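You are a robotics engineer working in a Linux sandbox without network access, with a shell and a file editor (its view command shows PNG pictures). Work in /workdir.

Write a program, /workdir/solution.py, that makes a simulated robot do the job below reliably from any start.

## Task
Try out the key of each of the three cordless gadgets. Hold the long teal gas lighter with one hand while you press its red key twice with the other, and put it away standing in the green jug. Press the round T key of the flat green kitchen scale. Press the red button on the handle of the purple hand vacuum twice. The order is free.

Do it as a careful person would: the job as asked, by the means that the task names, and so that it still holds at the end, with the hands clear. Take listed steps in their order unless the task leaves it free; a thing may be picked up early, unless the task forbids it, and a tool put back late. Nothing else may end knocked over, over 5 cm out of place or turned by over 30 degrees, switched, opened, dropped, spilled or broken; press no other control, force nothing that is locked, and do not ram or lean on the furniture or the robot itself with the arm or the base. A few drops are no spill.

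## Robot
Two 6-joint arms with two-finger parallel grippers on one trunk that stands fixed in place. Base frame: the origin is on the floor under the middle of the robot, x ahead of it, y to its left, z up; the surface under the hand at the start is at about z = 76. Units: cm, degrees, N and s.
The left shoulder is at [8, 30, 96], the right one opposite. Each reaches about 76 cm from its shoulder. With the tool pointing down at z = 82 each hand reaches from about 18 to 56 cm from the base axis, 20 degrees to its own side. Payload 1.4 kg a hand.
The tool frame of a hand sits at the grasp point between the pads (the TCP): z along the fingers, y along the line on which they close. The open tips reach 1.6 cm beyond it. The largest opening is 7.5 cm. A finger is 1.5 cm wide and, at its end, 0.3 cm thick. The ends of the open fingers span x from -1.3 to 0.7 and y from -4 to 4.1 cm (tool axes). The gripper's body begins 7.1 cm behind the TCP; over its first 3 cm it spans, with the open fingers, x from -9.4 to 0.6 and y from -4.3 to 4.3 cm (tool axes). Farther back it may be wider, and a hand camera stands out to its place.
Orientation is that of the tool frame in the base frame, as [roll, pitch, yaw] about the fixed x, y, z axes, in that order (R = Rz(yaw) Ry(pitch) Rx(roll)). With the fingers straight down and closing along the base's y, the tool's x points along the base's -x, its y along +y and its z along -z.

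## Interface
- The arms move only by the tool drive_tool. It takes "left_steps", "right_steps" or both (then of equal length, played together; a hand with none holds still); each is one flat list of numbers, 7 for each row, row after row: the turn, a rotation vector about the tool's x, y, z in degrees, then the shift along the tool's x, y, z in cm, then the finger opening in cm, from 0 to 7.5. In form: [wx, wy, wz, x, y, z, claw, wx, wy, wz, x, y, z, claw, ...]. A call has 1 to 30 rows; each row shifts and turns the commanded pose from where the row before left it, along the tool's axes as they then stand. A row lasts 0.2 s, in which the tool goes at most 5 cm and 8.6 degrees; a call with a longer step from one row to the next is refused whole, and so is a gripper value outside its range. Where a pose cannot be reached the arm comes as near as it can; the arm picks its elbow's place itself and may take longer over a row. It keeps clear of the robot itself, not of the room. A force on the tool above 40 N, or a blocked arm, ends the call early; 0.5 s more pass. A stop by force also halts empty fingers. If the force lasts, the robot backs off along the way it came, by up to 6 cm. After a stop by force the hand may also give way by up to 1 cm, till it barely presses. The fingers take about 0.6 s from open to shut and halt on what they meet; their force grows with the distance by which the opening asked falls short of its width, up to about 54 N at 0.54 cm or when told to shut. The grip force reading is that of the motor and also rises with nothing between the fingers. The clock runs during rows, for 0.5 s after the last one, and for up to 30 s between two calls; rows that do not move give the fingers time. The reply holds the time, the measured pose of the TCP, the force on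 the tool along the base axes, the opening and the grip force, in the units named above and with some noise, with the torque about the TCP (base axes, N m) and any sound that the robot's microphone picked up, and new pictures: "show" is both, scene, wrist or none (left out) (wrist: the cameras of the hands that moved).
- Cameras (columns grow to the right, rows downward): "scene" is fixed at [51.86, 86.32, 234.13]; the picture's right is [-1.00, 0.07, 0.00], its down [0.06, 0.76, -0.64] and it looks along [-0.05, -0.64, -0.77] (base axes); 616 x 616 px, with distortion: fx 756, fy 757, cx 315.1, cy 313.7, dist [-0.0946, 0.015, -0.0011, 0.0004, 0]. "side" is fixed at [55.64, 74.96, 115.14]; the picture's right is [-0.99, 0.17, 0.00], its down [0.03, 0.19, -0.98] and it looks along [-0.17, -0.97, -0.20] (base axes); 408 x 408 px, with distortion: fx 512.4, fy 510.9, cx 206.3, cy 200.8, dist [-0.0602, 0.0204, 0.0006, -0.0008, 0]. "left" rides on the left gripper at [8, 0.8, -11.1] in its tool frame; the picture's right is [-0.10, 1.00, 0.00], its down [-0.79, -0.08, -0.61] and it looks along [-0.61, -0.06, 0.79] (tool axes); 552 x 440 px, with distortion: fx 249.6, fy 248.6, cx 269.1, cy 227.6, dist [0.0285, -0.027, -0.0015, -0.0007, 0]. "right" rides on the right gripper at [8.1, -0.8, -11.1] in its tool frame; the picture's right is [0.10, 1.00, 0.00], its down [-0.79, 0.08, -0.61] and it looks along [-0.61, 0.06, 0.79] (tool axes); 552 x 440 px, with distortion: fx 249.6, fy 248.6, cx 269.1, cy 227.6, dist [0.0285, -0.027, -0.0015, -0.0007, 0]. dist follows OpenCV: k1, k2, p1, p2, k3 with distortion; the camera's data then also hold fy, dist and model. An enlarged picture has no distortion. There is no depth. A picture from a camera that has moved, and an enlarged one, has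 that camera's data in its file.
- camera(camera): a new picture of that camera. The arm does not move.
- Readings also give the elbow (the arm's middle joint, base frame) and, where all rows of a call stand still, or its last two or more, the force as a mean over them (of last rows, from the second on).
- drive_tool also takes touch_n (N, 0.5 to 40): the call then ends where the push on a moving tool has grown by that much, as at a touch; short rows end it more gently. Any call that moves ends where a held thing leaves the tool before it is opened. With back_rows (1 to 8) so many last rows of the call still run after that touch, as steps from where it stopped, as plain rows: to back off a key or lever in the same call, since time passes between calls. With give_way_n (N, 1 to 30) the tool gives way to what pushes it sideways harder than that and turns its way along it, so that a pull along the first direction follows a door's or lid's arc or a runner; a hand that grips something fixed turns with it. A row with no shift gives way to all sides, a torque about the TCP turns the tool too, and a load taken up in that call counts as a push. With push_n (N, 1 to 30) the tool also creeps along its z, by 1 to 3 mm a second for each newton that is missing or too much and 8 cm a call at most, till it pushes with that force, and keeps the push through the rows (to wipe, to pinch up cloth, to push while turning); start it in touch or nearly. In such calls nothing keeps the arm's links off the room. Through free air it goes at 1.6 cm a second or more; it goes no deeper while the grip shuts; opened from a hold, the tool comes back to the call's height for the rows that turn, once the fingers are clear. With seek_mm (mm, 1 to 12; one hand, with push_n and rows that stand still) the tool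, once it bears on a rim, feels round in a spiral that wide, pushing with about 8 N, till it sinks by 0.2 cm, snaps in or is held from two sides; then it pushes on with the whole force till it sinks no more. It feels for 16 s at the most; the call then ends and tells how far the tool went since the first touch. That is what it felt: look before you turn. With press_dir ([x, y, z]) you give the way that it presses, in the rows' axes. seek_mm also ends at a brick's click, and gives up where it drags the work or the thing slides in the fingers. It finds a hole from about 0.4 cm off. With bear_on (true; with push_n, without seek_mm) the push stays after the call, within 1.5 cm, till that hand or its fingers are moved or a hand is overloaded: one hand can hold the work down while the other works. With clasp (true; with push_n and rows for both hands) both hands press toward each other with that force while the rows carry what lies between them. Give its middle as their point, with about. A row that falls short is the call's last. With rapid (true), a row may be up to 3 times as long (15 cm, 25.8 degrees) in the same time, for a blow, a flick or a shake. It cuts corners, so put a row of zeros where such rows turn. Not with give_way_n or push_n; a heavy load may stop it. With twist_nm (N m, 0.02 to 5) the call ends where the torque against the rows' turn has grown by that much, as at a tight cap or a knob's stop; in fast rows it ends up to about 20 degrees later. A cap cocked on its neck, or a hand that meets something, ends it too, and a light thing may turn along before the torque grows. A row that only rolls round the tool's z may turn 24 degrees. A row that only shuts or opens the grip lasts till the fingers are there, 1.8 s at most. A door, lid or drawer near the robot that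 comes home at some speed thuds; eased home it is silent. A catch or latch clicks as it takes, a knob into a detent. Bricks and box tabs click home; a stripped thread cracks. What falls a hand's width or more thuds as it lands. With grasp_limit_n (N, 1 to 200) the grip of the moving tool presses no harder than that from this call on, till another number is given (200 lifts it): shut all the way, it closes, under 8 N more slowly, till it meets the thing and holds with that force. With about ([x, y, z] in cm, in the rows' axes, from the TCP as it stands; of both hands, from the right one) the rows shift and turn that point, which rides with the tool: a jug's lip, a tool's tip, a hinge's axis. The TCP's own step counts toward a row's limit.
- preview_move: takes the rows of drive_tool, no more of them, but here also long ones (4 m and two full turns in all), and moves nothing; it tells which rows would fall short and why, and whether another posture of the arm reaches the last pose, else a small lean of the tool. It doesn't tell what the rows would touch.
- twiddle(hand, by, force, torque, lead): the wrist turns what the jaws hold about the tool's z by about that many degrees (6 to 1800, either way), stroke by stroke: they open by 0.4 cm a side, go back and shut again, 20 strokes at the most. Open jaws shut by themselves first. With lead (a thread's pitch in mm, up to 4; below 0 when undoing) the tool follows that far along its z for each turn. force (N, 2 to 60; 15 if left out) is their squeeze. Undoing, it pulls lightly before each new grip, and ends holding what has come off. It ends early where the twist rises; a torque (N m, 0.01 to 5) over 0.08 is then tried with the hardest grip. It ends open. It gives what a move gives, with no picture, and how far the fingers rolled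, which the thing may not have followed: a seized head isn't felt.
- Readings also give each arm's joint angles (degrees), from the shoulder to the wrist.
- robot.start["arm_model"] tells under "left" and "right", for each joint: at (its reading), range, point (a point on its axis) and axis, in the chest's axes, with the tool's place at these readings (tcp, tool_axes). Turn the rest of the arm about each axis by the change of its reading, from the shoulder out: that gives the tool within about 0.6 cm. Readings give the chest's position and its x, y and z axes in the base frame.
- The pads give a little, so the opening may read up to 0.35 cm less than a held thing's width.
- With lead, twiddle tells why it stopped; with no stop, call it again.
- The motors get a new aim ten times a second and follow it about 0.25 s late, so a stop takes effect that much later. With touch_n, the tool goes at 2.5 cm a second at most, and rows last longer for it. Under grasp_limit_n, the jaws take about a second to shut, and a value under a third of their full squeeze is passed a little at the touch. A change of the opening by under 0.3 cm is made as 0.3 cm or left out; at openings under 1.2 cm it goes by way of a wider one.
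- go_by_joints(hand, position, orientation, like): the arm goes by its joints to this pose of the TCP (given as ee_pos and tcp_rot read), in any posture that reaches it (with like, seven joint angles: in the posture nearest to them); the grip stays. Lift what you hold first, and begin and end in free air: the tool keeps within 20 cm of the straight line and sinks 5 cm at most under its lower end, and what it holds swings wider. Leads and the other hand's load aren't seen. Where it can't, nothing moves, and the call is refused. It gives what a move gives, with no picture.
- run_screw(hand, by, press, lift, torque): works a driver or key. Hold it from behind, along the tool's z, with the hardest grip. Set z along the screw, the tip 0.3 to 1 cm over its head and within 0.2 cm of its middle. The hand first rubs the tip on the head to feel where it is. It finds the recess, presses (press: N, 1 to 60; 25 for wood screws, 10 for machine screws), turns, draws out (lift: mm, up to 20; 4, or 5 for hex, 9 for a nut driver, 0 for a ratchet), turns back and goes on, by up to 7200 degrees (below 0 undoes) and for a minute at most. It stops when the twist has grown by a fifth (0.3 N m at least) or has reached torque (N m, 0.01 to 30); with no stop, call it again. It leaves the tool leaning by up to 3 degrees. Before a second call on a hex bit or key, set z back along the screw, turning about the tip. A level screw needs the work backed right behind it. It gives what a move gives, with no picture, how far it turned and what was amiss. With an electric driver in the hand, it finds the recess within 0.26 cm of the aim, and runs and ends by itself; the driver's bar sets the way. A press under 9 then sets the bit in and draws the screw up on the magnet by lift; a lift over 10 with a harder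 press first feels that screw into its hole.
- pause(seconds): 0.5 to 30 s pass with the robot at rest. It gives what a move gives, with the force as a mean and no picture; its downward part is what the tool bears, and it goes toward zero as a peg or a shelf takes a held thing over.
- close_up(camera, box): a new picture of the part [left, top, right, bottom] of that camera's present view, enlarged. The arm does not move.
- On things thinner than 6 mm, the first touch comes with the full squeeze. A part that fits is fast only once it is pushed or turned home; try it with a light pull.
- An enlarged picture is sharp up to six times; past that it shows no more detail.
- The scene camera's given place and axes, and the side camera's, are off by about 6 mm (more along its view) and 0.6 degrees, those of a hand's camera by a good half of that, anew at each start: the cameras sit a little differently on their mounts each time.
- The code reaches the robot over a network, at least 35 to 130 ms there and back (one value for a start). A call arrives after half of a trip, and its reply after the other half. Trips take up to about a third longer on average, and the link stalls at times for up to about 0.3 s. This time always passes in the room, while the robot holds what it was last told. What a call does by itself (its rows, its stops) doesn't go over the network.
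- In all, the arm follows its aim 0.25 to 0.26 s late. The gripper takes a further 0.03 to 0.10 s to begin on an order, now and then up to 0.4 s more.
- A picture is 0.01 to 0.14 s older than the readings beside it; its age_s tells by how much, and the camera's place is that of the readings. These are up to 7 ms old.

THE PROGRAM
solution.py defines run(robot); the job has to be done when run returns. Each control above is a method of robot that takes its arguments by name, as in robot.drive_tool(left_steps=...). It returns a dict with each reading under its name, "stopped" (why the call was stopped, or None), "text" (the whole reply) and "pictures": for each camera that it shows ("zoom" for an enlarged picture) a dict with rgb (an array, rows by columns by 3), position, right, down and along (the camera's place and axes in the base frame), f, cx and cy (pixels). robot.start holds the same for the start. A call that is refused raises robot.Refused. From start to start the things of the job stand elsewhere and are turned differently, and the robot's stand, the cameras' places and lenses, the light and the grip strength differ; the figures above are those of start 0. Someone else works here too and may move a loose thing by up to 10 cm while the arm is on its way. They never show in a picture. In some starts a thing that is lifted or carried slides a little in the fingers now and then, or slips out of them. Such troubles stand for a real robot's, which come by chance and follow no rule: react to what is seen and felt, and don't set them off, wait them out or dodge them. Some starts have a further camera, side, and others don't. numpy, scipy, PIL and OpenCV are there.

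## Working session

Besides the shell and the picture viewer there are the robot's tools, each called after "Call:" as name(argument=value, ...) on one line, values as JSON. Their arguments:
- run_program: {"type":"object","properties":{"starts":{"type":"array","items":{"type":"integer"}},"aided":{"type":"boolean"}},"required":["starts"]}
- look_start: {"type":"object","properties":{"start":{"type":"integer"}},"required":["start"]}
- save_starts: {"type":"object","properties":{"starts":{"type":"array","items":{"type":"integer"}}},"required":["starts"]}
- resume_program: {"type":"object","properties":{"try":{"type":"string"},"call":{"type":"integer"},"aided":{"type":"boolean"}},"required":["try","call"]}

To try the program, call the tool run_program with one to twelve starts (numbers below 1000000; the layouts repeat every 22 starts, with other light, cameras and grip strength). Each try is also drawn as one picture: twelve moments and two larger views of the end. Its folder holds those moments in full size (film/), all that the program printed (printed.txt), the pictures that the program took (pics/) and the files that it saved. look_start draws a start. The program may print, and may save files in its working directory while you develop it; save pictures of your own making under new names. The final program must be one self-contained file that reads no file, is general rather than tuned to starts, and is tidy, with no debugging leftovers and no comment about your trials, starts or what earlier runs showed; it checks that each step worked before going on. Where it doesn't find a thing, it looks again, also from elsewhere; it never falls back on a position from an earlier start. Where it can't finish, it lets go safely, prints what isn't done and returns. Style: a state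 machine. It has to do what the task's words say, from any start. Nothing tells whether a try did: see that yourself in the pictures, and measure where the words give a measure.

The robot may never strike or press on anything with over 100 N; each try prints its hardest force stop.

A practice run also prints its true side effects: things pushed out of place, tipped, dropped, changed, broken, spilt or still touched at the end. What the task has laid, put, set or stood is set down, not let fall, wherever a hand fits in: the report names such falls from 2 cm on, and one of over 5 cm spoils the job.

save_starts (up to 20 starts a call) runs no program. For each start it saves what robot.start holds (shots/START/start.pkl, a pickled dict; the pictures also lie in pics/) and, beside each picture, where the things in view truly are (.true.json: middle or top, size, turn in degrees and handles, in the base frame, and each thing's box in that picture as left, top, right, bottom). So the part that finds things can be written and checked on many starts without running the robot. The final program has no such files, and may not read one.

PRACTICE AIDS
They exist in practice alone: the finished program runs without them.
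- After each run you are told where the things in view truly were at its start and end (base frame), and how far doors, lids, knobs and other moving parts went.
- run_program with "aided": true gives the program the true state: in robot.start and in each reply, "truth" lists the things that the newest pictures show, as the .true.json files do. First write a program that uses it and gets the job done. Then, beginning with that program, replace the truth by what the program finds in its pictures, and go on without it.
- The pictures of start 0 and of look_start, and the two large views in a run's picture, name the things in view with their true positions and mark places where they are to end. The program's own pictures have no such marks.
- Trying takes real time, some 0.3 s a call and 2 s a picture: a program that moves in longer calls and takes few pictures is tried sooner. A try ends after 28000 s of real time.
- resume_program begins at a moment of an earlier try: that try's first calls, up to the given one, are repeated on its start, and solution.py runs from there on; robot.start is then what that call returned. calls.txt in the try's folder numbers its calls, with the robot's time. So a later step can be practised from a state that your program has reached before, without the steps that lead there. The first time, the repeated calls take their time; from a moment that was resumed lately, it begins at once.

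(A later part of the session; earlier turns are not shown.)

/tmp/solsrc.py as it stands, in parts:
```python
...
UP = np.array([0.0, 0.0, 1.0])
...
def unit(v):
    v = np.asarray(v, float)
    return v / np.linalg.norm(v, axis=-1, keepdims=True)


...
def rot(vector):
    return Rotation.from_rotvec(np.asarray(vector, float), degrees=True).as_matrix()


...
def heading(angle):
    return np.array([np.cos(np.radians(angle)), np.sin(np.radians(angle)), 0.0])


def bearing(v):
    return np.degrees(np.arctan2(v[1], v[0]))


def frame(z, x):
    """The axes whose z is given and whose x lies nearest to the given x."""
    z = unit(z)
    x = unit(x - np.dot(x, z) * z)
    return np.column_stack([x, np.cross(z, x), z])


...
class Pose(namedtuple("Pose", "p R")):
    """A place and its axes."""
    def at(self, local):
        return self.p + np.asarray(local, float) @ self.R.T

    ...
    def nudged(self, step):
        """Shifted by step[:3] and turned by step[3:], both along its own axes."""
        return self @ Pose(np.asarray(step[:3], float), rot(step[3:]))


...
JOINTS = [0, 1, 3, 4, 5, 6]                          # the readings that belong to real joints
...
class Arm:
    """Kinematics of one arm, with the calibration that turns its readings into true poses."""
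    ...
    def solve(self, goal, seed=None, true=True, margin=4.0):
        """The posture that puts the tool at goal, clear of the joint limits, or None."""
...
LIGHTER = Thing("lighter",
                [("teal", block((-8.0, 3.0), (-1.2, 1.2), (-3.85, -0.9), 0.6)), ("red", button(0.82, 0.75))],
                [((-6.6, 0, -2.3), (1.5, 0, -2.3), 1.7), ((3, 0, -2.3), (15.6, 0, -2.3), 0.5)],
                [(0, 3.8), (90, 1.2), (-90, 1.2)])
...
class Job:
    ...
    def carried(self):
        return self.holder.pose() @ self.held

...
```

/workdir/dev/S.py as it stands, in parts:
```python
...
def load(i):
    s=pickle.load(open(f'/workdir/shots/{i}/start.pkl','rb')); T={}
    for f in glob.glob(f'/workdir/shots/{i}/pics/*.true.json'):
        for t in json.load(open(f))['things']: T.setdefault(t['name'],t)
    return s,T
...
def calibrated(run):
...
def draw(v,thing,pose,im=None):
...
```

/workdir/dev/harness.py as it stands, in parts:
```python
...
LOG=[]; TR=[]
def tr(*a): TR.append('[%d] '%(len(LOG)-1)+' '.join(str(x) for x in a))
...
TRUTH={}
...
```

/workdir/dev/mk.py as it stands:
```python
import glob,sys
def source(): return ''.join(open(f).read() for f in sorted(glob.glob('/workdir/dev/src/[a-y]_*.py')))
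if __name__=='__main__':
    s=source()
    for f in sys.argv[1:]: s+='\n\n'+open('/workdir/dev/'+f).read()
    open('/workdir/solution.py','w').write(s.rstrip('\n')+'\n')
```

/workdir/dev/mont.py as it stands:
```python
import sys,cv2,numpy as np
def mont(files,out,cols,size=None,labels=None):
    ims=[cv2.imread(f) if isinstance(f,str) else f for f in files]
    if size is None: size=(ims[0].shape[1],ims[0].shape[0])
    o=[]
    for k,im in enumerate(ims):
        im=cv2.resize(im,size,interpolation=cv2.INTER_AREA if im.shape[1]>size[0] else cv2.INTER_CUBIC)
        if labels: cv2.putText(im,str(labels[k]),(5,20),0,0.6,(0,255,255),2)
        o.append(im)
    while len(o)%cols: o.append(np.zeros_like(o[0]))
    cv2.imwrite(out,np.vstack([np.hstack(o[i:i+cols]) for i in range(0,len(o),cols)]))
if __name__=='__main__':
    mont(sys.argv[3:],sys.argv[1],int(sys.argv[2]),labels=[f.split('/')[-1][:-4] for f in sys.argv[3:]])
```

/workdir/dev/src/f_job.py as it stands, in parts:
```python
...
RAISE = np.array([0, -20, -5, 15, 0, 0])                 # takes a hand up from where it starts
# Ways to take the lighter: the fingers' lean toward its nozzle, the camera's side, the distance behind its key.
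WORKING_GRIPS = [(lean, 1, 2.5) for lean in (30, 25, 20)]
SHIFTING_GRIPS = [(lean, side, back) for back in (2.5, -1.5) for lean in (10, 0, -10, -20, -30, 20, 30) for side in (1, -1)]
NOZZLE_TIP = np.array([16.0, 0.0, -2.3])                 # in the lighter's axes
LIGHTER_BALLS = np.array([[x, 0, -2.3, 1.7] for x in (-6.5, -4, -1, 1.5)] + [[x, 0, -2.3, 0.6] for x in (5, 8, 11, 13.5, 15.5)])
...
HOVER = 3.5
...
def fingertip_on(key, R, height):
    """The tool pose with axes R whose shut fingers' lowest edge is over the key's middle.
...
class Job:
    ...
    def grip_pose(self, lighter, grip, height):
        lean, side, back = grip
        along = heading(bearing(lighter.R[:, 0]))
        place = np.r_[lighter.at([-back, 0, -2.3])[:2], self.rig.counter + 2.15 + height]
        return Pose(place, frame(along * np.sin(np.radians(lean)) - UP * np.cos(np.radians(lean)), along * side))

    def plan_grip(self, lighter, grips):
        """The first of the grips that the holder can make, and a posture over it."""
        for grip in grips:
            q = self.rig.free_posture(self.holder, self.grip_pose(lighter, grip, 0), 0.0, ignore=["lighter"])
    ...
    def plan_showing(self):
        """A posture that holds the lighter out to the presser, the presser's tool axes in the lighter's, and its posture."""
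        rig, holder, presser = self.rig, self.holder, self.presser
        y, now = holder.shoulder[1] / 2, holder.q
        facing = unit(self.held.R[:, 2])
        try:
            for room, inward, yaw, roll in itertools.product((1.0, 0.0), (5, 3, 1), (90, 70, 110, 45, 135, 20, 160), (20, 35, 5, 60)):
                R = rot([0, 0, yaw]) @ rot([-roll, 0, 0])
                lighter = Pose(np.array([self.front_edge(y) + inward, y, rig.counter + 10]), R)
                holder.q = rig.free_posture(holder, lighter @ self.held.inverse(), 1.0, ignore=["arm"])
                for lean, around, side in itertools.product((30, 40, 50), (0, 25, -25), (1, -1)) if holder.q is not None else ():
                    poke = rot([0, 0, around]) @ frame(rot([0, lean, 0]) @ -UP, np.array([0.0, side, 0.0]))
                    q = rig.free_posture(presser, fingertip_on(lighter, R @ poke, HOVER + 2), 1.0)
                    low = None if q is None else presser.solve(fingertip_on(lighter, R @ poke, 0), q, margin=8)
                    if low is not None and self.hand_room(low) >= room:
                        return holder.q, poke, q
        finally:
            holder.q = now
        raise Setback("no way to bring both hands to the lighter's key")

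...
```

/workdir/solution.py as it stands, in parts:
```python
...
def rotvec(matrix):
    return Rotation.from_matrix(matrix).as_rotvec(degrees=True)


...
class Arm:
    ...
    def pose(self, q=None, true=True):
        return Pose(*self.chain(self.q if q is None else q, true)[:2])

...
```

```bash
cd /workdir/dev; python3 - <<'E'
f='src/f_job.py'; s=open(f).read()
s=s.replace('''# Ways to take the lighter: the fingers' lean toward its nozzle, the camera's side, the distance behind its key.
WORKING_GRIPS = [(lean, 1, 2.5) for lean in (30, 25, 20)]
SHIFTING_GRIPS = [(lean, side, back) for back in (2.5, -1.5) for lean in (10, 0, -10, -20, -30, 20, 30) for side in (1, -1)]
''','''# Ways to take the lighter. lean: of the fingers toward its nozzle; slant: of the fingers away from the robot;
# side: 1 with the camera over the nozzle, else -1; back: the distance behind its key.
Grip = namedtuple("Grip", "lean slant side back")
WORKING_GRIPS = [Grip(lean, slant, 1, 2.5) for slant in (0, 5, 10) for lean in (30, 25, 20)]
SHIFTING_GRIPS = [Grip(lean, slant, side, back) for slant in (0, 10, 20, 30) for back in (2.5, -1.5)
                  for lean in (10, 0, -10, -20, -30, 20, 30) for side in (1, -1)]
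''')
s=s.replace('''        lean, side, back = grip
        along = heading(bearing(lighter.R[:, 0]))
        place = np.r_[lighter.at([-back, 0, -2.3])[:2], self.rig.counter + 2.15 + height]
        return Pose(place, frame(along * np.sin(np.radians(lean)) - UP * np.cos(np.radians(lean)), along * side))
''','''        along = heading(bearing(lighter.R[:, 0]))
        slant = np.copysign(grip.slant, np.cross(lighter.p - self.holder.shoulder, along)[2])
        axes = frame(rot(-slant * along) @ UP, along)
        R = axes @ frame(rot([0, -grip.lean, 0]) @ -UP, np.array([grip.side, 0.0, 0.0]))
        middle = np.r_[lighter.at([-grip.back, 0, -2.3])[:2], self.rig.counter + 1.5]
        return Pose(middle + (0.65 + grip.slant / 35) * axes[:, 2] + height * UP, R)
''')
s=s.replace('''        facing = unit(self.held.R[:, 2])
''','')
s=s.replace('''itertools.product((30, 40, 50), (0, 25, -25), (1, -1))''','''itertools.product((50, 45, 55, 60), (0, 25, -25), (1, -1))''')
s=s.replace('''for room, inward, yaw, roll in itertools.product((1.0, 0.0), (5, 3, 1)''','''for room, inward, yaw, roll in itertools.product((2.0, 1.0), (5, 3, 1)''')
s=s.replace('''fingertip_on(lighter, R @ poke, HOVER + 2), 1.0)''','''fingertip_on(lighter, R @ poke, HOVER + 2), 0.3)''')
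open(f,'w').write(s)
E
python3 sim.py
```

```text
[[True, True, True, True, True, True], [True, True, True, True, True, True]]
0 v t25 r1 s t15 r1 Grip(lean=20, slant=10, side=1, back=2.5) show x50 yaw90 nx-0.34 poke[-0.8  0.  -0.6] r1,1 stow 0 8 r2 [ 44. -24. 105.] 0s
1 v t20 r1 s t15 r1 Grip(lean=25, slant=5, side=1, back=2.5) show x45 yaw90 nx-0.34 poke[-0.8  0.  -0.6] r1,1 stow 0 8 r2 [ 37. -26. 105.] 0s
2 v t20 r1 s t15 r1 Grip(lean=30, slant=20, side=-1, back=2.5) lay[ 46. -24.]85 Grip(lean=30, slant=0, side=1, back=2.5) show x45 yaw90 nx-0.34 poke[-0.8  0.  -0.6] r1,1 stow 0 8 r2 [ 37. -28. 105.] 0s
3 v t25 r1 s t15 r1 Grip(lean=30, slant=0, side=1, back=2.5) show x50 yaw90 nx-0.34 poke[-0.8  0.  -0.6] r3,1 stow 0 8 r2 [ 39. -29. 105.] 0s
4 v t20 r1 s t15 r1 Grip(lean=10, slant=0, side=1, back=2.5) lay[ 47. -18.]85 Grip(lean=30, slant=0, side=1, back=2.5) show x45 yaw90 nx-0.34 poke[-0.8  0.  -0.6] r1,1 stow 0 8 r2 [ 40. -23. 105.] 0s
5 v t25 r1 s t15 r1 Grip(lean=30, slant=0, side=1, back=2.5) show x50 yaw90 nx-0.34 poke[-0.8  0.  -0.6] r3,1 stow 0 8 r2 [ 38. -30. 105.] 0s
6 v t25 r1 s t15 r1 Grip(lean=10, slant=0, side=-1, back=2.5) lay[ 51. -27.]100 Grip(lean=30, slant=0, side=1, back=2.5) show x50 yaw90 nx-0.34 poke[-0.8  0.  -0.6] r1,1 stow 0 8 r2 [ 44. -26. 105.] 0s
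7 v t30 r1 s t15 r1 Grip(lean=25, slant=0, side=1, back=2.5) show x50 yaw90 nx-0.34 poke[-0.8  0.  -0.6] r1,1 stow 0 8 r2 [ 41. -25. 105.] 0s
8 v t30 r1 s t15 r1 Grip(lean=20, slant=0, side=1, back=2.5) show x50 yaw90 nx-0.34 poke[-0.9  0.  -0.5] r1,1 stow 0 8 r2 [ 47. -21. 105.] 0s
9 v t30 r1 s t15 r1 Grip(lean=20, slant=10, side=1, back=2.5) show x50 yaw90 nx-0.34 poke[-0.7 -0.3 -0.6] r3,1 stow 0 8 r2 [ 46. -30. 106.] 0s
10 v t30 r1 s t15 r1 Grip(lean=25, slant=5, side=1, back=2.5) show x50 yaw90 nx-0.34 poke[-0.8  0.  -0.6] r3,1 stow 0 8 r2 [ 40. -28. 105.] 0s
11 v t30 r1 s t15 r1 Grip(lean=10, slant=0, side=1, back=2.5) lay[ 51. -21.]85 Grip(lean=30, slant=0, side=1, back=2.5) show x50 yaw90 nx-0.34 poke[-0.8  0.  -0.6] r1,1 stow 0 8 r2 [ 42. -26. 105.] 0s
12 v t30 r1 s t15 r1 Grip(lean=30, slant=0, side=1, back=2.5) show x50 yaw90 nx-0.34 poke[-0.8  0.  -0.6] r3,1 stow 0 8 r2 [ 38. -27. 105.] 0s
13 v t25 r1 s t15 r1 Grip(lean=25, slant=0, side=1, back=2.5) show x50 yaw90 nx-0.34 poke[-0.8  0.  -0.6] r1,1 stow 0 8 r2 [ 41. -27. 105.] 0s
14 v t25 r1 s t15 r1 Grip(lean=-20, slant=0, side=1, back=-1.5) lay[ 51. -24.]-85 Grip(lean=30, slant=0, side=1, back=2.5) show x50 yaw90 nx-0.34 poke[-0.8  0.  -0.6] r3,1 stow 0 8 r2 [ 38. -27. 105.] 1s
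15 v t25 r1 s t15 r1 Grip(lean=20, slant=5, side=1, back=2.5) show x50 yaw90 nx-0.34 poke[-0.8  0.  -0.6] r1,1 stow 0 8 r2 [ 44. -30. 106.] 0s
16 v t20 r1 s t15 r1 Grip(lean=0, slant=10, side=-1, back=-1.5) lay[ 46. -24.]85 Grip(lean=30, slant=0, side=1, back=2.5) show x45 yaw90 nx-0.34 poke[-0.8  0.  -0.6] r1,1 stow 0 8 r2 [ 39. -30. 105.] 0s
17 v t20 r1 s t15 r1 Grip(lean=30, slant=0, side=1, back=2.5) show x45 yaw90 nx-0.34 poke[-0.8  0.  -0.6] r1,1 stow 0 8 r3 [ 45. -28. 105.] 0s
18 v t30 r1 s t15 r1 Grip(lean=-20, slant=0, side=1, back=2.5) lay[ 51. -24.]100 Grip(lean=30, slant=0, side=1, back=2.5) show x50 yaw90 nx-0.34 poke[-0.8  0.  -0.6] r1,1 stow 0 8 r2 [ 37. -30. 105.] 0s
19 v t20 r1 s t15 r1 Grip(lean=30, slant=0, side=1, back=2.5) show x45 yaw90 nx-0.34 poke[-0.8  0.  -0.6] r1,1 stow 0 8 r2 [ 43. -28. 105.] 0s
20 v t35 r1 s t15 r1 Grip(lean=10, slant=0, side=-1, back=2.5) lay[ 52. -21.]70 Grip(lean=30, slant=0, side=1, back=2.5) show x55 yaw90 nx-0.34 poke[-0.8  0.  -0.6] r1,1 stow 0 8 r2 [ 46. -20. 105.] 0s
21 v t30 r1 s t15 r1 Grip(lean=25, slant=0, side=1, back=2.5) show x50 yaw90 nx-0.34 poke[-0.8  0.  -0.6] r1,1 stow 0 8 r2 [ 40. -27. 105.] 0s
```

```bash
cd /workdir/dev; cat >> harness.py <<'E'

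# ---- traces
def _truth(name):
    T=TRUTH
    try:
        if name=='lighter': t=T['lighter trigger']; return np.array(t['centre'])-np.array(t['axis'])*(0.4+t['now']), (T['gas lighter']['yaw'],T['gas lighter']['tilt'])
        if name=='vacuum': return np.array(T['hand vacuum power button']['centre'])+[0,0,.2], T['hand vacuum']['yaw']+180
        if name=='scale': return np.array(T['kitchen scale tare button']['centre'])+[0,0,.1], T['kitchen scale']['yaw']+90
        if name=='jug': y=T['jug']['yaw']; return np.array(T['jug']['centre'])+8*UP+2.35*heading(y), (y+360)%360-180
    except KeyError: pass
    return None,None
def _cmp(name,pose):
    p,y=_truth(name)
    return '%s %s yaw %.0f up %s'%(name,pose.p,bearing(pose.R[:,0]),pose.R[:,2])+('' if p is None else ' | err %s true %s'%(pose.p-p,y))
def _wrap(cls,name,before=None,after=None):
    if not hasattr(cls,name): return
    f=getattr(cls,name)
    def g(s,*a,**k):
        if before: before(s,*a,**k)
        r=f(s,*a,**k)
        if after: after(s,r,*a,**k)
        return r
    g.__name__=name; setattr(cls,name,g)
def _now(): return next(l[2]['time'] for l in LOG[::-1] if 'time' in l[2])
for _n in 'survey try_vacuum try_scale pick_up shift try_lighter stow recover finish verify'.split():
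    _wrap(Job,_n,before=lambda s,_n=_n: tr('== %s t=%.0f'%(_n,_now())))
_wrap(Job,'remember',after=lambda s,r,th,pose: tr('  at',_cmp(th.name,pose)))
_wrap(Job,'measure_key',after=lambda s,r,th,*a: tr('  key',_cmp(th.name,r)))
_wrap(Job,'check_hold',after=lambda s,r,*a,**k: tr('  hold',s.held.p,rotvec(s.held.R@rot([180,0,0])),'gap',s.holder.gap,_cmp('lighter',s.carried())))
_wrap(Job,'plan_grip',after=lambda s,r,l,g: len(g)>1 and tr('  grip',r[0]))
_wrap(Job,'press',before=lambda s,th,arm,R,key,*a: setattr(s.rig,'dbg',(arm,key)),after=lambda s,*a: setattr(s.rig,'dbg',None))
def _dbg(s,r,*a,**k):
    if getattr(s,'dbg',None):
        arm,key=s.dbg; L=LOG[-1][2]
        tr('    off',(arm.pose().p-fingertip_on(key(),arm.pose().R,0).p)@key().R,'F',L[arm.hand+'_contact_force'],'key',key().p,'clicks',s.clicks)
_wrap(Rig,'drive',after=_dbg)
_fit=fit
def fit(thing,views,*a,**k):
    r=_fit(thing,views,*a,**k)
    import sys
    if sys._getframe(1).f_code.co_name!='search': tr('    fit',thing.name,len(views),r[1].astype(int).tolist())
    return r
_print=print
def print(*a): tr('PRINT',*a); _print(*a)
E
python3 mk.py harness.py; python3 -c "import ast;ast.parse(open('/workdir/solution.py').read())"
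```

```text
(no output)
```

Call:
run_program(starts=[17], aided=true)

```text
start 17: the program ran to its end; ended at 163 s after 125 calls; force stops 0; side effects: lighter is still touched; picture: runs/008_start17/film.png
truly, at the start (base frame, cm): gas lighter middle [49.0, -18.6, 77.5], turned 80.0 degrees; lighter trigger middle [48.3, -22.5, 79.4], slid to -0.0 (shut 0.0, open 0.4); jug middle [58.1, -52.8, 84.0], turned 70.0 degrees; kitchen scale tare button middle [42.5, 4.5, 77.4], slid to -0.0 (shut 0.0, open 0.2); hand vacuum power button middle [61.3, -23.0, 91.2], slid to -0.0 (shut 0.0, open 0.2); hand vacuum middle [62.0, -15.0, 83.6], turned -95.0 degrees; capsule lid middle [54.0, 38.3, 100.1], turned to -0.0 degrees (shut 0.0, open 100.0); coffee machine middle [60.7, 37.7, 87.6], turned -95.0 degrees; kitchen scale middle [49.0, 7.9, 76.6], turned -95.0 degrees; coffee key middle [63.1, 33.9, 96.5], slid to -0.0 (shut 0.0, open 0.4); water tank middle [70.7, 36.7, 86.7], turned -95.0 degrees; toaster cancel button middle [58.1, 61.1, 79.8], slid to -0.0 (shut 0.0, open 0.2); coffee machine cord middle [71.4, 27.6, 77.4]; sixth sideboard door middle [41.5, -17.4, 46.5], turned to 0.0 degrees (shut 0.0, open 95.0)
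truly, at the end (base frame, cm): gas lighter middle [47.2, -11.4, 83.5], turned 87.0 degrees; lighter trigger middle [46.4, -15.3, 85.4], slid to -0.0 (shut 0.0, open 0.4); jug middle [58.1, -52.8, 84.0], turned 70.0 degrees; kitchen scale tare button middle [42.5, 4.5, 77.4], slid to -0.0 (shut 0.0, open 0.2); hand vacuum power button middle [61.3, -23.0, 91.2], slid to -0.0 (shut 0.0, open 0.2); hand vacuum middle [62.0, -15.0, 83.6], turned -95.0 degrees; kitchen scale middle [49.0, 7.9, 76.6], turned -95.0 degrees; sixth sideboard door middle [41.5, -17.4, 46.5], turned to 0.0 degrees (shut 0.0, open 95.0)
truly, parts that move: lighter trigger slides from 0 (shut) to 4 (open) mm: -0 at the start, -0 to 1.4 on the way, -0 at the end; kitchen scale tare button slides from 0 (shut) to 2 (open) mm: -0 at the start, -0 to 2 on the way, -0 at the end; hand vacuum power button slides from 0 (shut) to 2 (open) mm: -0 at the start, -0 to 2 on the way, -0 at the end; capsule lid turns from 0 (shut) to 100 (open) degrees: -0 at the start, -0 to -0 on the way, -0 at the end; coffee key slides from 0 (shut) to 4 (open) mm: -0 at the start, -0 to -0 on the way, -0 at the end; toaster cancel button slides from 0 (shut) to 2 (open) mm: -0 at the start, -0 to -0 on the way, -0 at the end; sixth sideboard door turns from 0 (shut) to 95 (open) degrees: 0 at the start, 0 to 0 on the way, 0 at the end; fifth sideboard door turns from 0 (shut) to 95 (open) degrees: 0 at the start, 0 to 0 on the way, 0 at the end
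try_lighter: the lighter's key did not click
Traceback (most recent call last):
  File "solution.py", line 1129, in run
    try: _run(Spy(robot))
         ~~~~^^^^^^^^^^^^
  File "solution.py", line 1102, in run
    Job(robot).run()
    ~~~~~~~~~~~~~~^^
  File "solution.py", line 706, in run
    state = state()
  File "solution.py", line 1152, in g
    r=f(s,*a,**k)
  File "solution.py", line 1094, in recover
    raise KeyboardInterrupt
KeyboardInterrupt
```

```bash
cd /workdir; cat runs/008_start17/trace.txt | cut -c1-210
```

```text
[0] == survey t=0
[19]   at vacuum [ 61.09 -22.91  91.78] yaw 82 up [0.01 0.   1.  ] | err [-0.21  0.09  0.38] true 85.0
[19]   at scale [42.66  4.43 77.71] yaw -5 up [ 0. -0.  1.] | err [ 0.16 -0.07  0.21] true -5.0
[19]   at lighter [ 48.4  -22.56  80.17] yaw 80 up [ 0. -0.  1.] | err [ 0.1  -0.06  0.37] true (80.0, 0)
[19]   at jug [ 58.28 -50.25  92.13] yaw -103 up [-0. -0.  1.] | err [-0.62  0.34  0.13] true -110.0
[19] == try_vacuum t=23
[24]     fit vacuum 1 [[12, 21], [24, 24]]
[24]   at vacuum [ 61.22 -23.2   91.52] yaw 81 up [ 0.01 -0.    1.  ] | err [-0.08 -0.2   0.12] true 85.0
[25]     fit vacuum 1 [[24, 24]]
[25]   key vacuum [ 61.23 -23.12  91.56] yaw 81 up [ 0.01 -0.    1.  ] | err [-0.07 -0.12  0.16] true 85.0
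[26]     off [-0.01  0.35  1.84] F [-7.9, -0.6, -1.4] key [ 61.23 -23.12  91.56] clicks 0
[27]     off [0.09 0.07 1.17] F [0.3, 0.0, 1.4] key [ 61.23 -23.12  91.56] clicks 0
[28]     off [0.06 0.15 0.32] F [8.0, 1.8, 1.8] key [ 61.23 -23.12  91.56] clicks 0
[29]     off [ 0.04 -0.1   0.65] F [8.3, 2.1, 1.2] key [ 61.23 -23.12  91.56] clicks 0
[30]     off [-0.05  0.13  0.21] F [5.9, 2.2, 2.9] key [ 61.23 -23.12  91.56] clicks 0
[31]     off [0.   0.01 0.79] F [-6.1, -1.3, -1.0] key [ 61.23 -23.12  91.56] clicks 0
[32]     off [ 0.05 -0.12  0.61] F [-0.9, -0.1, 0.1] key [ 61.23 -23.12  91.56] clicks 0
[33]   ! None ['heard: click']
[33]     off [ 0.03 -0.07 -0.08] F [-2.2, -0.9, -0.2] key [ 61.23 -23.12  91.56] clicks 1
[34]     off [ 0.01 -0.02  0.03] F [8.5, 1.5, 1.9] key [ 61.23 -23.12  91.56] clicks 1
[35]     off [-0.05  0.14 -0.12] F [-3.6, 0.1, -0.9] key [ 61.23 -23.12  91.56] clicks 1
[36]     off [-0.1   0.26 -0.11] F [-5.6, -0.6, 0.0] key [ 61.23 -23.12  91.56] clicks 1
[37]   ! None ['heard: click']
[37]     off [-0.11  0.28 -0.28] F [-6.5, -1.6, 1.4] key [ 61.23 -23.12  91.56] clicks 2
[38]     off [-0.11  0.25 -0.43] F [-4.7, -1.3, 3.9] key [ 61.23 -23.12  91.56] clicks 2
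[39]     off [-0.09  0.26 -0.52] F [-2.9, 0.1, 6.7] key [ 61.23 -23.12  91.56] clicks 2
[40]     off [-0.05  0.04  0.23] F [-8.3, -0.9, -1.8] key [ 61.23 -23.12  91.56] clicks 2
[41]     off [-0.24  0.28  1.55] F [4.6, 1.2, 0.1] key [ 61.23 -23.12  91.56] clicks 2
[44]     fit vacuum 1 [[13, 24], [24, 24]]
[44]   at vacuum [ 61.84 -22.75  91.64] yaw 62 up [ 0. -0.  1.] | err [0.54 0.25 0.24] true 85.0
[45]     fit vacuum 1 [[24, 24]]
[45]   key vacuum [ 61.73 -22.71  91.58] yaw 62 up [ 0. -0.  1.] | err [0.43 0.29 0.18] true 85.0
[46]     off [-0.33 -0.07  2.51] F [-3.4, -1.1, -0.6] key [ 61.73 -22.71  91.58] clicks 2
[47]     off [0.02 0.22 0.59] F [2.6, -0.3, 2.5] key [ 61.73 -22.71  91.58] clicks 2
[48]     off [0.03 0.21 0.18] F [4.6, 1.2, -0.5] key [ 61.73 -22.71  91.58] clicks 2
[49]     off [0.14 0.01 0.5 ] F [7.7, 1.7, 1.1] key [ 61.73 -22.71  91.58] clicks 2
[50]     off [-0.16 -0.07  0.47] F [-5.7, 0.1, -1.8] key [ 61.73 -22.71  91.58] clicks 2
[51]     off [-0.08 -0.17  0.43] F [-1.0, -0.2, -0.6] key [ 61.73 -22.71  91.58] clicks 2
[52]   ! None ['heard: click']
[52]     off [-0.27  0.21  0.48] F [-4.9, -1.5, -1.0] key [ 61.73 -22.71  91.58] clicks 3
[53]     off [-0.11  0.01  0.47] F [6.8, 0.3, 2.4] key [ 61.73 -22.71  91.58] clicks 3
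[54]   ! None ['heard: click']
[54]     off [-0.03 -0.09  0.05] F [11.8, 2.1, 3.8] key [ 61.73 -22.71  91.58] clicks 4
[55]     off [-0.1   0.17 -0.03] F [1.2, -1.2, 1.1] key [ 61.73 -22.71  91.58] clicks 4
[56]     off [-0.12  0.2  -0.18] F [-7.2, -2.4, -0.8] key [ 61.73 -22.71  91.58] clicks 4
[57]   ! None ['heard: click']
[57]     off [-0.14  0.21 -0.4 ] F [-6.0, -3.5, 1.8] key [ 61.73 -22.71  91.58] clicks 5
[58]     off [ 0.14 -0.14  0.23] F [2.9, 0.7, 0.6] key [ 61.73 -22.71  91.58] clicks 5
[59]     off [0.   0.06 2.72] F [-7.7, -1.5, -3.0] key [ 61.73 -22.71  91.58] clicks 5
[60] == try_scale t=75
[65]     fit scale 1 [[15, 15], [24, 24]]
[65]   at scale [42.43  4.2  77.57] yaw -6 up [ 0. -0.  1.] | err [-0.07 -0.3   0.07] true -5.0
[66]     fit scale 1 [[24, 24]]
[66]   key scale [42.46  4.21 77.7 ] yaw -6 up [ 0. -0.  1.] | err [-0.04 -0.29  0.2 ] true -5.0
[67]     off [-0.3  0.2  1.9] F [-0.1, 0.5, 1.8] key [42.46  4.21 77.7 ] clicks 5
[68]     off [0.01 0.02 1.4 ] F [-0.2, -0.9, 0.6] key [42.46  4.21 77.7 ] clicks 5
[69]     off [-0.06 -0.03  0.94] F [0.6, 0.5, 1.5] key [42.46  4.21 77.7 ] clicks 5
[70]     off [-0.02 -0.05  0.29] F [-0.7, 0.5, 1.3] key [42.46  4.21 77.7 ] clicks 5
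[71]     off [-0.11  0.08  0.27] F [1.2, -0.8, -0.6] key [42.46  4.21 77.7 ] clicks 5
[72]     off [-0.09  0.07  0.28] F [0.2, -0.7, -1.0] key [42.46  4.21 77.7 ] clicks 5
[73]     off [-0.   -0.09  0.36] F [3.8, -4.1, -3.1] key [42.46  4.21 77.7 ] clicks 5
[74]     off [ 0.05 -0.12  0.19] F [-1.0, 0.9, 1.7] key [42.46  4.21 77.7 ] clicks 5
[75]     off [-0.14 -0.02 -0.12] F [0.1, -1.0, 3.3] key [42.46  4.21 77.7 ] clicks 5
[76]   ! None ['heard: click']
[76]     off [-0.17  0.   -0.22] F [-1.1, 0.8, 2.4] key [42.46  4.21 77.7 ] clicks 6
[77]     off [-0.24 -0.01 -0.38] F [-0.7, 0.3, 5.1] key [42.46  4.21 77.7 ] clicks 6
[78]     off [-0.2  -0.04 -0.34] F [-1.5, 0.0, 6.8] key [42.46  4.21 77.7 ] clicks 6
[79]     off [-0.1  -0.09 -0.14] F [2.9, -2.7, 0.4] key [42.46  4.21 77.7 ] clicks 6
[80]     off [-0.45  0.24  1.62] F [-1.0, -0.3, -3.6] key [42.46  4.21 77.7 ] clicks 6
[81] == pick_up t=105
[85]     fit jug 1 [[18, 18]]
[85]   at jug [ 58.74 -50.6   92.18] yaw -107 up [-0. -0.  1.] | err [-0.16 -0.01  0.18] true -110.0
[87]     fit lighter 1 [[24, 24], [24, 24]]
[87]   at lighter [ 48.54 -22.38  80.08] yaw 79 up [ 0. -0.  1.] | err [0.24 0.12 0.28] true (80.0, 0)
[88]   grip Grip(lean=30, slant=0, side=1, back=2.5)
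[91]     fit lighter 1 [[24, 24], [24, 24]]
[91]   at lighter [ 48.27 -22.5   79.93] yaw 80 up [ 0.   -0.01  1.  ] | err [-0.03  0.    0.13] true (80.0, 0)
[101]     fit lighter 1 [[12, 12], [24, 24]]
[101]   hold [ 2.94 -0.06 -0.03] [ -0.46 -28.15  -2.41] gap 2.34 lighter [ 48.   -22.46  83.7 ] yaw 82 up [-0.01 -0.03  1.  ] | err [0.1  0.03 0.2 ] true (80.0, 1)
[101] == try_lighter t=137
[104]     fit lighter 1 [[12, 12], [24, 24]]
[104]   hold [ 2.92 -0.1  -0.02] [ -1.19 -28.21  -3.23] gap 2.34 lighter [ 46.19 -15.21  85.78] yaw 90 up [-0.34  0.01  0.94] | err [0.12 0.07 0.2 ] true (87.0, 19)
[108]     fit lighter 2 [[17, 22], [48, 48]]
[108]   hold [ 3.22 -0.04 -0.63] [ -0.62 -31.33  -2.65] gap 2.34 lighter [ 45.97 -15.23  86.4 ] yaw 89 up [-0.33  0.07  0.94] | err [-0.1   0.05  0.82] true (87.0, 18)
[110]     fit lighter 4 [[29, 36], [96, 96]]
[110]   hold [ 3.22 -0.03 -0.6 ] [ -0.15 -32.65  -0.2 ] gap 2.34 lighter [ 45.99 -15.22  86.39] yaw 86 up [-0.31  0.09  0.95] | err [-0.08  0.06  0.81] true (87.0, 18)
[111]     off [ 0.31 -0.26  2.04] F [-7.5, 3.0, -1.5] key [ 45.97 -15.15  86.39] clicks 6
[112]     off [ 0.07 -0.    1.39] F [-1.9, 1.4, 0.3] key [ 45.97 -15.15  86.39] clicks 6
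[113]     off [-0.09 -0.2   0.94] F [-1.8, 0.5, 0.8] key [ 45.97 -15.15  86.39] clicks 6
[114]     off [-0.09 -0.1   0.5 ] F [-0.5, 0.3, 1.8] key [ 45.97 -15.15  86.39] clicks 6
[115]     off [0.03 0.11 0.23] F [-3.1, 1.6, 1.7] key [ 45.97 -15.15  86.39] clicks 6
[116]     off [0.06 0.17 0.21] F [-1.6, 1.5, 0.8] key [ 45.97 -15.15  86.39] clicks 6
[117]     off [0.05 0.14 0.21] F [-1.8, 2.0, -0.7] key [ 45.97 -15.15  86.39] clicks 6
[118]     off [-0.03  0.16  0.34] F [-4.2, 4.0, 0.1] key [ 45.97 -15.15  86.39] clicks 6
[119]     off [-0.1   0.06  0.32] F [-4.9, 1.8, 0.8] key [ 45.97 -15.15  86.39] clicks 6
[120]     off [ 0.05  0.38 -0.5 ] F [-5.0, 2.5, 0.7] key [ 46.09 -15.08  86.59] clicks 6
[121]     off [ 0.15  0.39 -0.63] F [-5.1, 2.5, 3.2] key [ 46.14 -15.07  86.69] clicks 6
[122]     off [ 0.06  0.29 -0.77] F [-6.0, 4.4, 4.5] key [ 46.14 -15.    86.7 ] clicks 6
[123]     off [ 0.05  0.34 -1.04] F [-4.8, 2.7, 7.0] key [ 46.16 -14.99  86.77] clicks 6
[124]     off [-0.32 -0.25 -0.24] F [-4.5, 3.1, -0.6] key [ 46.1  -15.05  86.53] clicks 6
[125]     off [0.3  0.04 1.56] F [5.4, -3.5, -0.5] key [ 46.08 -15.06  86.5 ] clicks 6
[125] PRINT try_lighter: the lighter's key did not click
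[125] == recover t=163
[125] Traceback (most recent call last):
  File "solution.py", line 1129, in run
    try: _run(Spy(robot))
         ~~~~^^^^^^^^^^^^
  File "solution.py", line 1102, in run
    Job(robot).run()
    ~~~~~~~~~~~~~~^^
  File "solution.py", line 706, in run
    state = state()
  File "solution.py", line 1152, in g
    r=f(s,*a,**k)
  File "solution.py", line 1094, in recover
    raise KeyboardInterrupt
KeyboardInterrupt

[125] PRINT Traceback (most recent call last):
  File "solution.py", line 1129, in run
    try: _run(Spy(robot))
         ~~~~^^^^^^^^^^^^
  File "solution.py", line 1102, in run
    Job(robot).run()
    ~~~~~~~~~~~~~~^^
  File "solution.py", line 706, in run
    state = state()
  File "solution.py", line 1152, in g
    r=f(s,*a,**k)
  File "solution.py", line 1094, in recover
    raise KeyboardInterrupt
KeyboardInterrupt
```

View /workdir/runs/008_start17/film.png

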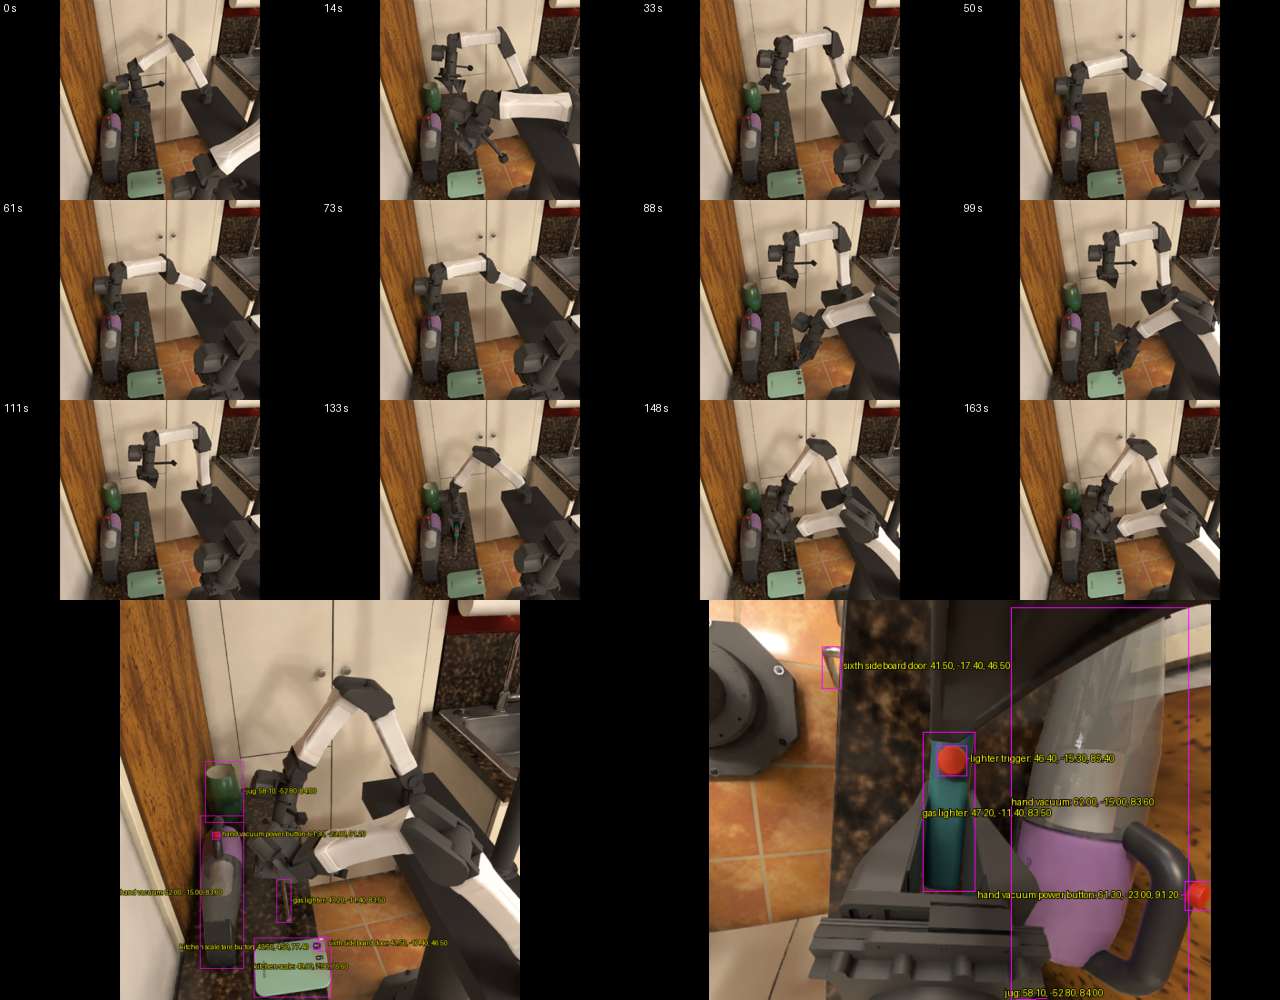

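```bash
cd /workdir/dev; cat > t17.py <<'E'
from S import *
L,arms,V,z=calibrated('008_start17')
print(z,[a.offset for a in arms])
T={t['name']:t for i in (107,108) for t in (L[i][2]['truth'] if isinstance(L[i][2]['truth'],list) else L[i][2]['truth']['things'])}
print(T['gas lighter'],T['lighter trigger'])
t=T['lighter trigger']; up=-np.array(t['axis']); R=frame(up,heading(T['gas lighter']['yaw']))
P=Pose(np.array(t['centre'])+.4*up,R)
ims=[draw(V[i],LIGHTER,P) for i in (107,108,109,110)]
print([i.shape for i in ims])
ims=[cv2.resize(i,(552,440)) for i in ims]
cv2.imwrite('m1.png',np.vstack([np.hstack(ims[:2]),np.hstack(ims[2:])]))
E
python3 t17.py; cat > t18.py <<'E'
"aim vs reading per joint"
from S import *
run,h,a,b=sys.argv[1],sys.argv[2],int(sys.argv[3]),int(sys.argv[4])
L=pickle.load(open(glob.glob(f'/workdir/runs/{run}')[0]+'/log.pkl','rb'))
arm=Arm(L[0][2],h); P=arm.pose(arm.home,False); aim=arm.home; q0=aim
for i,(n,k,r,_) in enumerate(L[:b+1]):
    if n=='drive_tool' and h+'_steps' in k:
        for row in np.reshape(k[h+'_steps'],(-1,7)): P=P.nudged(np.r_[row[3:6],row[:3]]); aim2=arm.solve(P,aim if row is None else locals().get('aim2',aim),False,0)
        q=np.array(r[h+'_joint angles'])[JOINTS]
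        if i>=a: print(i,len(k[h+'_steps'])//7,'daim',aim2-aim,'dq',q-q0,'lead',aim2-q)
        aim=aim2; q0=q
print(q0)
E
python3 t18.py 008_start17 right 22 59
```

```text
76.37589035724118 [array([ 0.1 ,  0.27, -0.17,  0.67,  1.64,  1.11]), array([ 0.08, -0.09, -0.  ,  4.31, -0.18,  0.2 ])]
{'name': 'gas lighter', 'centre': [47.0, -11.4, 83.3], 'size': [24.0, 2.4, 3.0], 'yaw': 87.0, 'tilt': 18, 'foot_top_z': [81.1, 85.5]} {'name': 'lighter trigger', 'centre': [46.2, -15.3, 85.2], 'moves': 'slides', 'axis': [0.31, -0.05, -0.95], 'now': -0.0, 'shut_open': [0.0, 0.4]}
[(440, 552, 3), (440, 552, 3), (443, 552, 3), (443, 552, 3)]
22 11 daim [  0.67  33.06 -44.61  13.08  -3.37 -52.19] dq [  0.5  32.  -43.7   9.6  -3.1 -52.2] lead [ 0.25  0.61 -0.97  3.59 -0.37 -0.15]
23 3 daim [ 0.38 -2.63 10.61 -8.97 -0.05  0.75] dq [ 0.3 -1.9  9.8 -5.5 -0.2  0.5] lead [ 0.33 -0.12 -0.16  0.12 -0.22  0.1 ]
26 3 daim [-0.68  1.49  2.93 -3.21  0.1  -0.61] dq [-0.3  0.5  3.4 -3.2  0.  -0.2] lead [-0.05  0.87 -0.63  0.1  -0.12 -0.31]
27 2 daim [-0.09  0.36  1.56 -1.72  0.11 -0.08] dq [ 0.   0.5  0.7 -1.3  0.1  0. ] lead [-0.14  0.72  0.24 -0.32 -0.11 -0.39]
28 2 daim [-0.09 -1.88  1.97 -1.64  0.11 -0.08] dq [ 0.  -0.2  2.2 -1.6  0.1  0. ] lead [-0.23 -0.96  0.01 -0.36 -0.1  -0.47]
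29 2 daim [-0.08 -0.59  1.06 -1.12  0.11 -0.07] dq [-0.1 -0.8  1.  -1.3  0.1 -0.1] lead [-0.21 -0.75  0.07 -0.17 -0.08 -0.44]
30 2 daim [0.02 1.14 0.11 0.43 0.05 0.02] dq [ 0.   0.   0.8 -0.1  0.   0. ] lead [-0.19  0.39 -0.62  0.36 -0.03 -0.42]
31 2 daim [ 0.02  0.18 -0.67  0.23  0.05  0.02] dq [ 0.  -0.2 -0.8  0.4  0.   0. ] lead [-0.18  0.77 -0.49  0.19  0.02 -0.4 ]
32 2 daim [ 0.02  0.4   0.09 -0.44  0.05  0.02] dq [ 0.   0.4 -0.3 -0.1  0.   0. ] lead [-0.16  0.77 -0.1  -0.15  0.07 -0.37]
33 2 daim [ 0.02 -0.    0.82 -0.04  0.05  0.02] dq [ 0.   0.1  1.3 -1.   0.  -0.1] lead [-0.15  0.66 -0.58  0.81  0.13 -0.25]
34 2 daim [ 0.02 -1.27  1.25 -0.12  0.05  0.45] dq [ 0.  -0.6  0.9 -0.6  0.   0.1] lead [-0.13 -0.   -0.23  1.29  0.18  0.1 ]
35 3 daim [ 0.    0.56  0.34  0.64 -0.29  0.1 ] dq [ 0.  -0.2  0.6 -0.1 -0.1  0. ] lead [-0.12  0.76 -0.49  2.03 -0.01  0.2 ]
36 3 daim [ 0.    0.92 -0.16  0.94 -0.32  0.11] dq [ 0.   0.  -0.1  0.4 -0.1  0. ] lead [-0.12  1.68 -0.55  2.56 -0.23  0.31]
37 3 daim [ 0.01  1.27 -0.63  1.22 -0.35  0.12] dq [ 0.   0.8 -1.2  1.   0.   0. ] lead [-0.11  2.14  0.02  2.79 -0.58  0.43]
38 3 daim [ 0.01  1.44 -0.8   1.31 -0.39  0.12] dq [ 0.   0.9 -1.4  1.   0.   0. ] lead [-0.1   2.69  0.62  3.1  -0.97  0.55]
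39 3 daim [ 0.01  1.44 -0.62  1.26 -0.43  0.13] dq [ 0.   0.3 -0.4  0.3 -0.1  0. ] lead [-0.09  3.82  0.4   4.06 -1.29  0.68]
40 7 daim [-0.02 -3.39 -2.12 -3.62  1.77 -0.56] dq [ 0.   0.1 -1.7  0.9  0.4  0.1] lead [-0.11  0.34 -0.03 -0.47  0.08  0.02]
41 3 daim [-0.02 -1.73 -2.35  3.05 -0.06 -0.11] dq [-0.1 -0.6 -1.9  2.3 -0.1  0. ] lead [-0.03 -0.79 -0.48  0.29  0.13 -0.09]
42 3 daim [-0.11 -0.04 -7.55  6.84 -0.1  -0.29] dq [ 0.  -1.4 -7.5  6.6  0.   0. ] lead [-0.14  0.57 -0.53  0.53  0.02 -0.39]
43 3 daim [-0.11  0.91  5.35 -4.59 -0.1  -0.29] dq [-0.1  1.1  5.  -3.8  0.  -0.6] lead [-0.15  0.37 -0.17 -0.26 -0.08 -0.08]
46 2 daim [ 1.07  2.8  -3.37 -0.2   0.03  1.25] dq [ 0.5  2.  -2.5 -0.9 -0.2  0.8] lead [ 0.43  1.17 -1.04  0.43  0.15  0.36]
47 3 daim [ 0.36  0.76  2.57 -1.99  0.1   0.06] dq [ 0.5  1.1  2.  -1.6  0.1  0.3] lead [ 0.28  0.83 -0.47  0.05  0.15  0.12]
48 2 daim [-0.64 -2.37  2.46 -1.86  0.1  -0.5 ] dq [-0.3 -0.4  1.7 -1.3  0.1 -0.3] lead [-0.06 -1.13  0.29 -0.52  0.15 -0.08]
49 2 daim [-0.14 -0.85  1.28 -1.29  0.1   0.06] dq [ 0.  -1.3  2.  -2.   0.2  0.1] lead [-0.19 -0.69 -0.43  0.2   0.05 -0.11]
50 2 daim [-0.13  1.53 -0.64  0.64 -0.06 -0.04] dq [-0.3 -0.1  0.2  0.1 -0.1 -0.1] lead [-0.03  0.94 -1.27  0.74  0.09 -0.05]
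51 2 daim [ 0.42  0.49 -0.8   0.53 -0.06  0.06] dq [ 0.3  0.7 -1.2  0.6  0.   0. ] lead [ 0.1   0.74 -0.87  0.66  0.03  0.01]
52 2 daim [ 0.16 -1.06  1.45  0.01 -0.06  0.06] dq [ 0.1 -0.4  0.4  0.7  0.1  0.1] lead [ 0.16  0.07  0.18 -0.03 -0.13 -0.03]
53 2 daim [ 0.07  0.24 -0.1  -0.72 -0.06 -0.04] dq [ 0.   0.1  0.  -0.6  0.   0. ] lead [ 0.23  0.21  0.08 -0.15 -0.19 -0.07]
54 2 daim [ 0.07 -0.5   1.34 -1.26 -0.06 -0.03] dq [ 0.  -0.3  1.6 -1.6 -0.1 -0.1] lead [ 0.3   0.01 -0.18  0.2  -0.14  0.  ]
55 3 daim [ 0.    0.55  0.37  0.61 -0.29  0.1 ] dq [ 0.1  0.   0.   0.6 -0.2  0. ] lead [ 0.2   0.57  0.18  0.21 -0.23  0.1 ]
56 3 daim [-0.02  1.08 -0.45  1.05 -0.34  0.09] dq [ 0.   0.3 -0.3  0.3  0.   0. ] lead [ 0.18  1.35  0.03  0.96 -0.57  0.19]
57 3 daim [-0.02  1.24 -0.6   1.18 -0.37  0.09] dq [ 0.   0.7 -0.9  0.7  0.   0. ] lead [ 0.17  1.89  0.33  1.44 -0.94  0.28]
58 4 daim [-0.01 -1.85 -1.17 -2.03  0.99 -0.32] dq [ 0.  -0.1 -0.9 -0.3  0.3  0. ] lead [ 0.16  0.14  0.06 -0.29 -0.25 -0.04]
59 3 daim [-0.07  0.5  -5.57  5.32 -0.07  0.03] dq [-0.1 -0.5 -4.6  4.2 -0.2  0. ] lead [ 0.18  1.13 -0.9   0.84 -0.12 -0.01]
[  11.5   50.4   38.5   71.1   87.3 -101. ]
```

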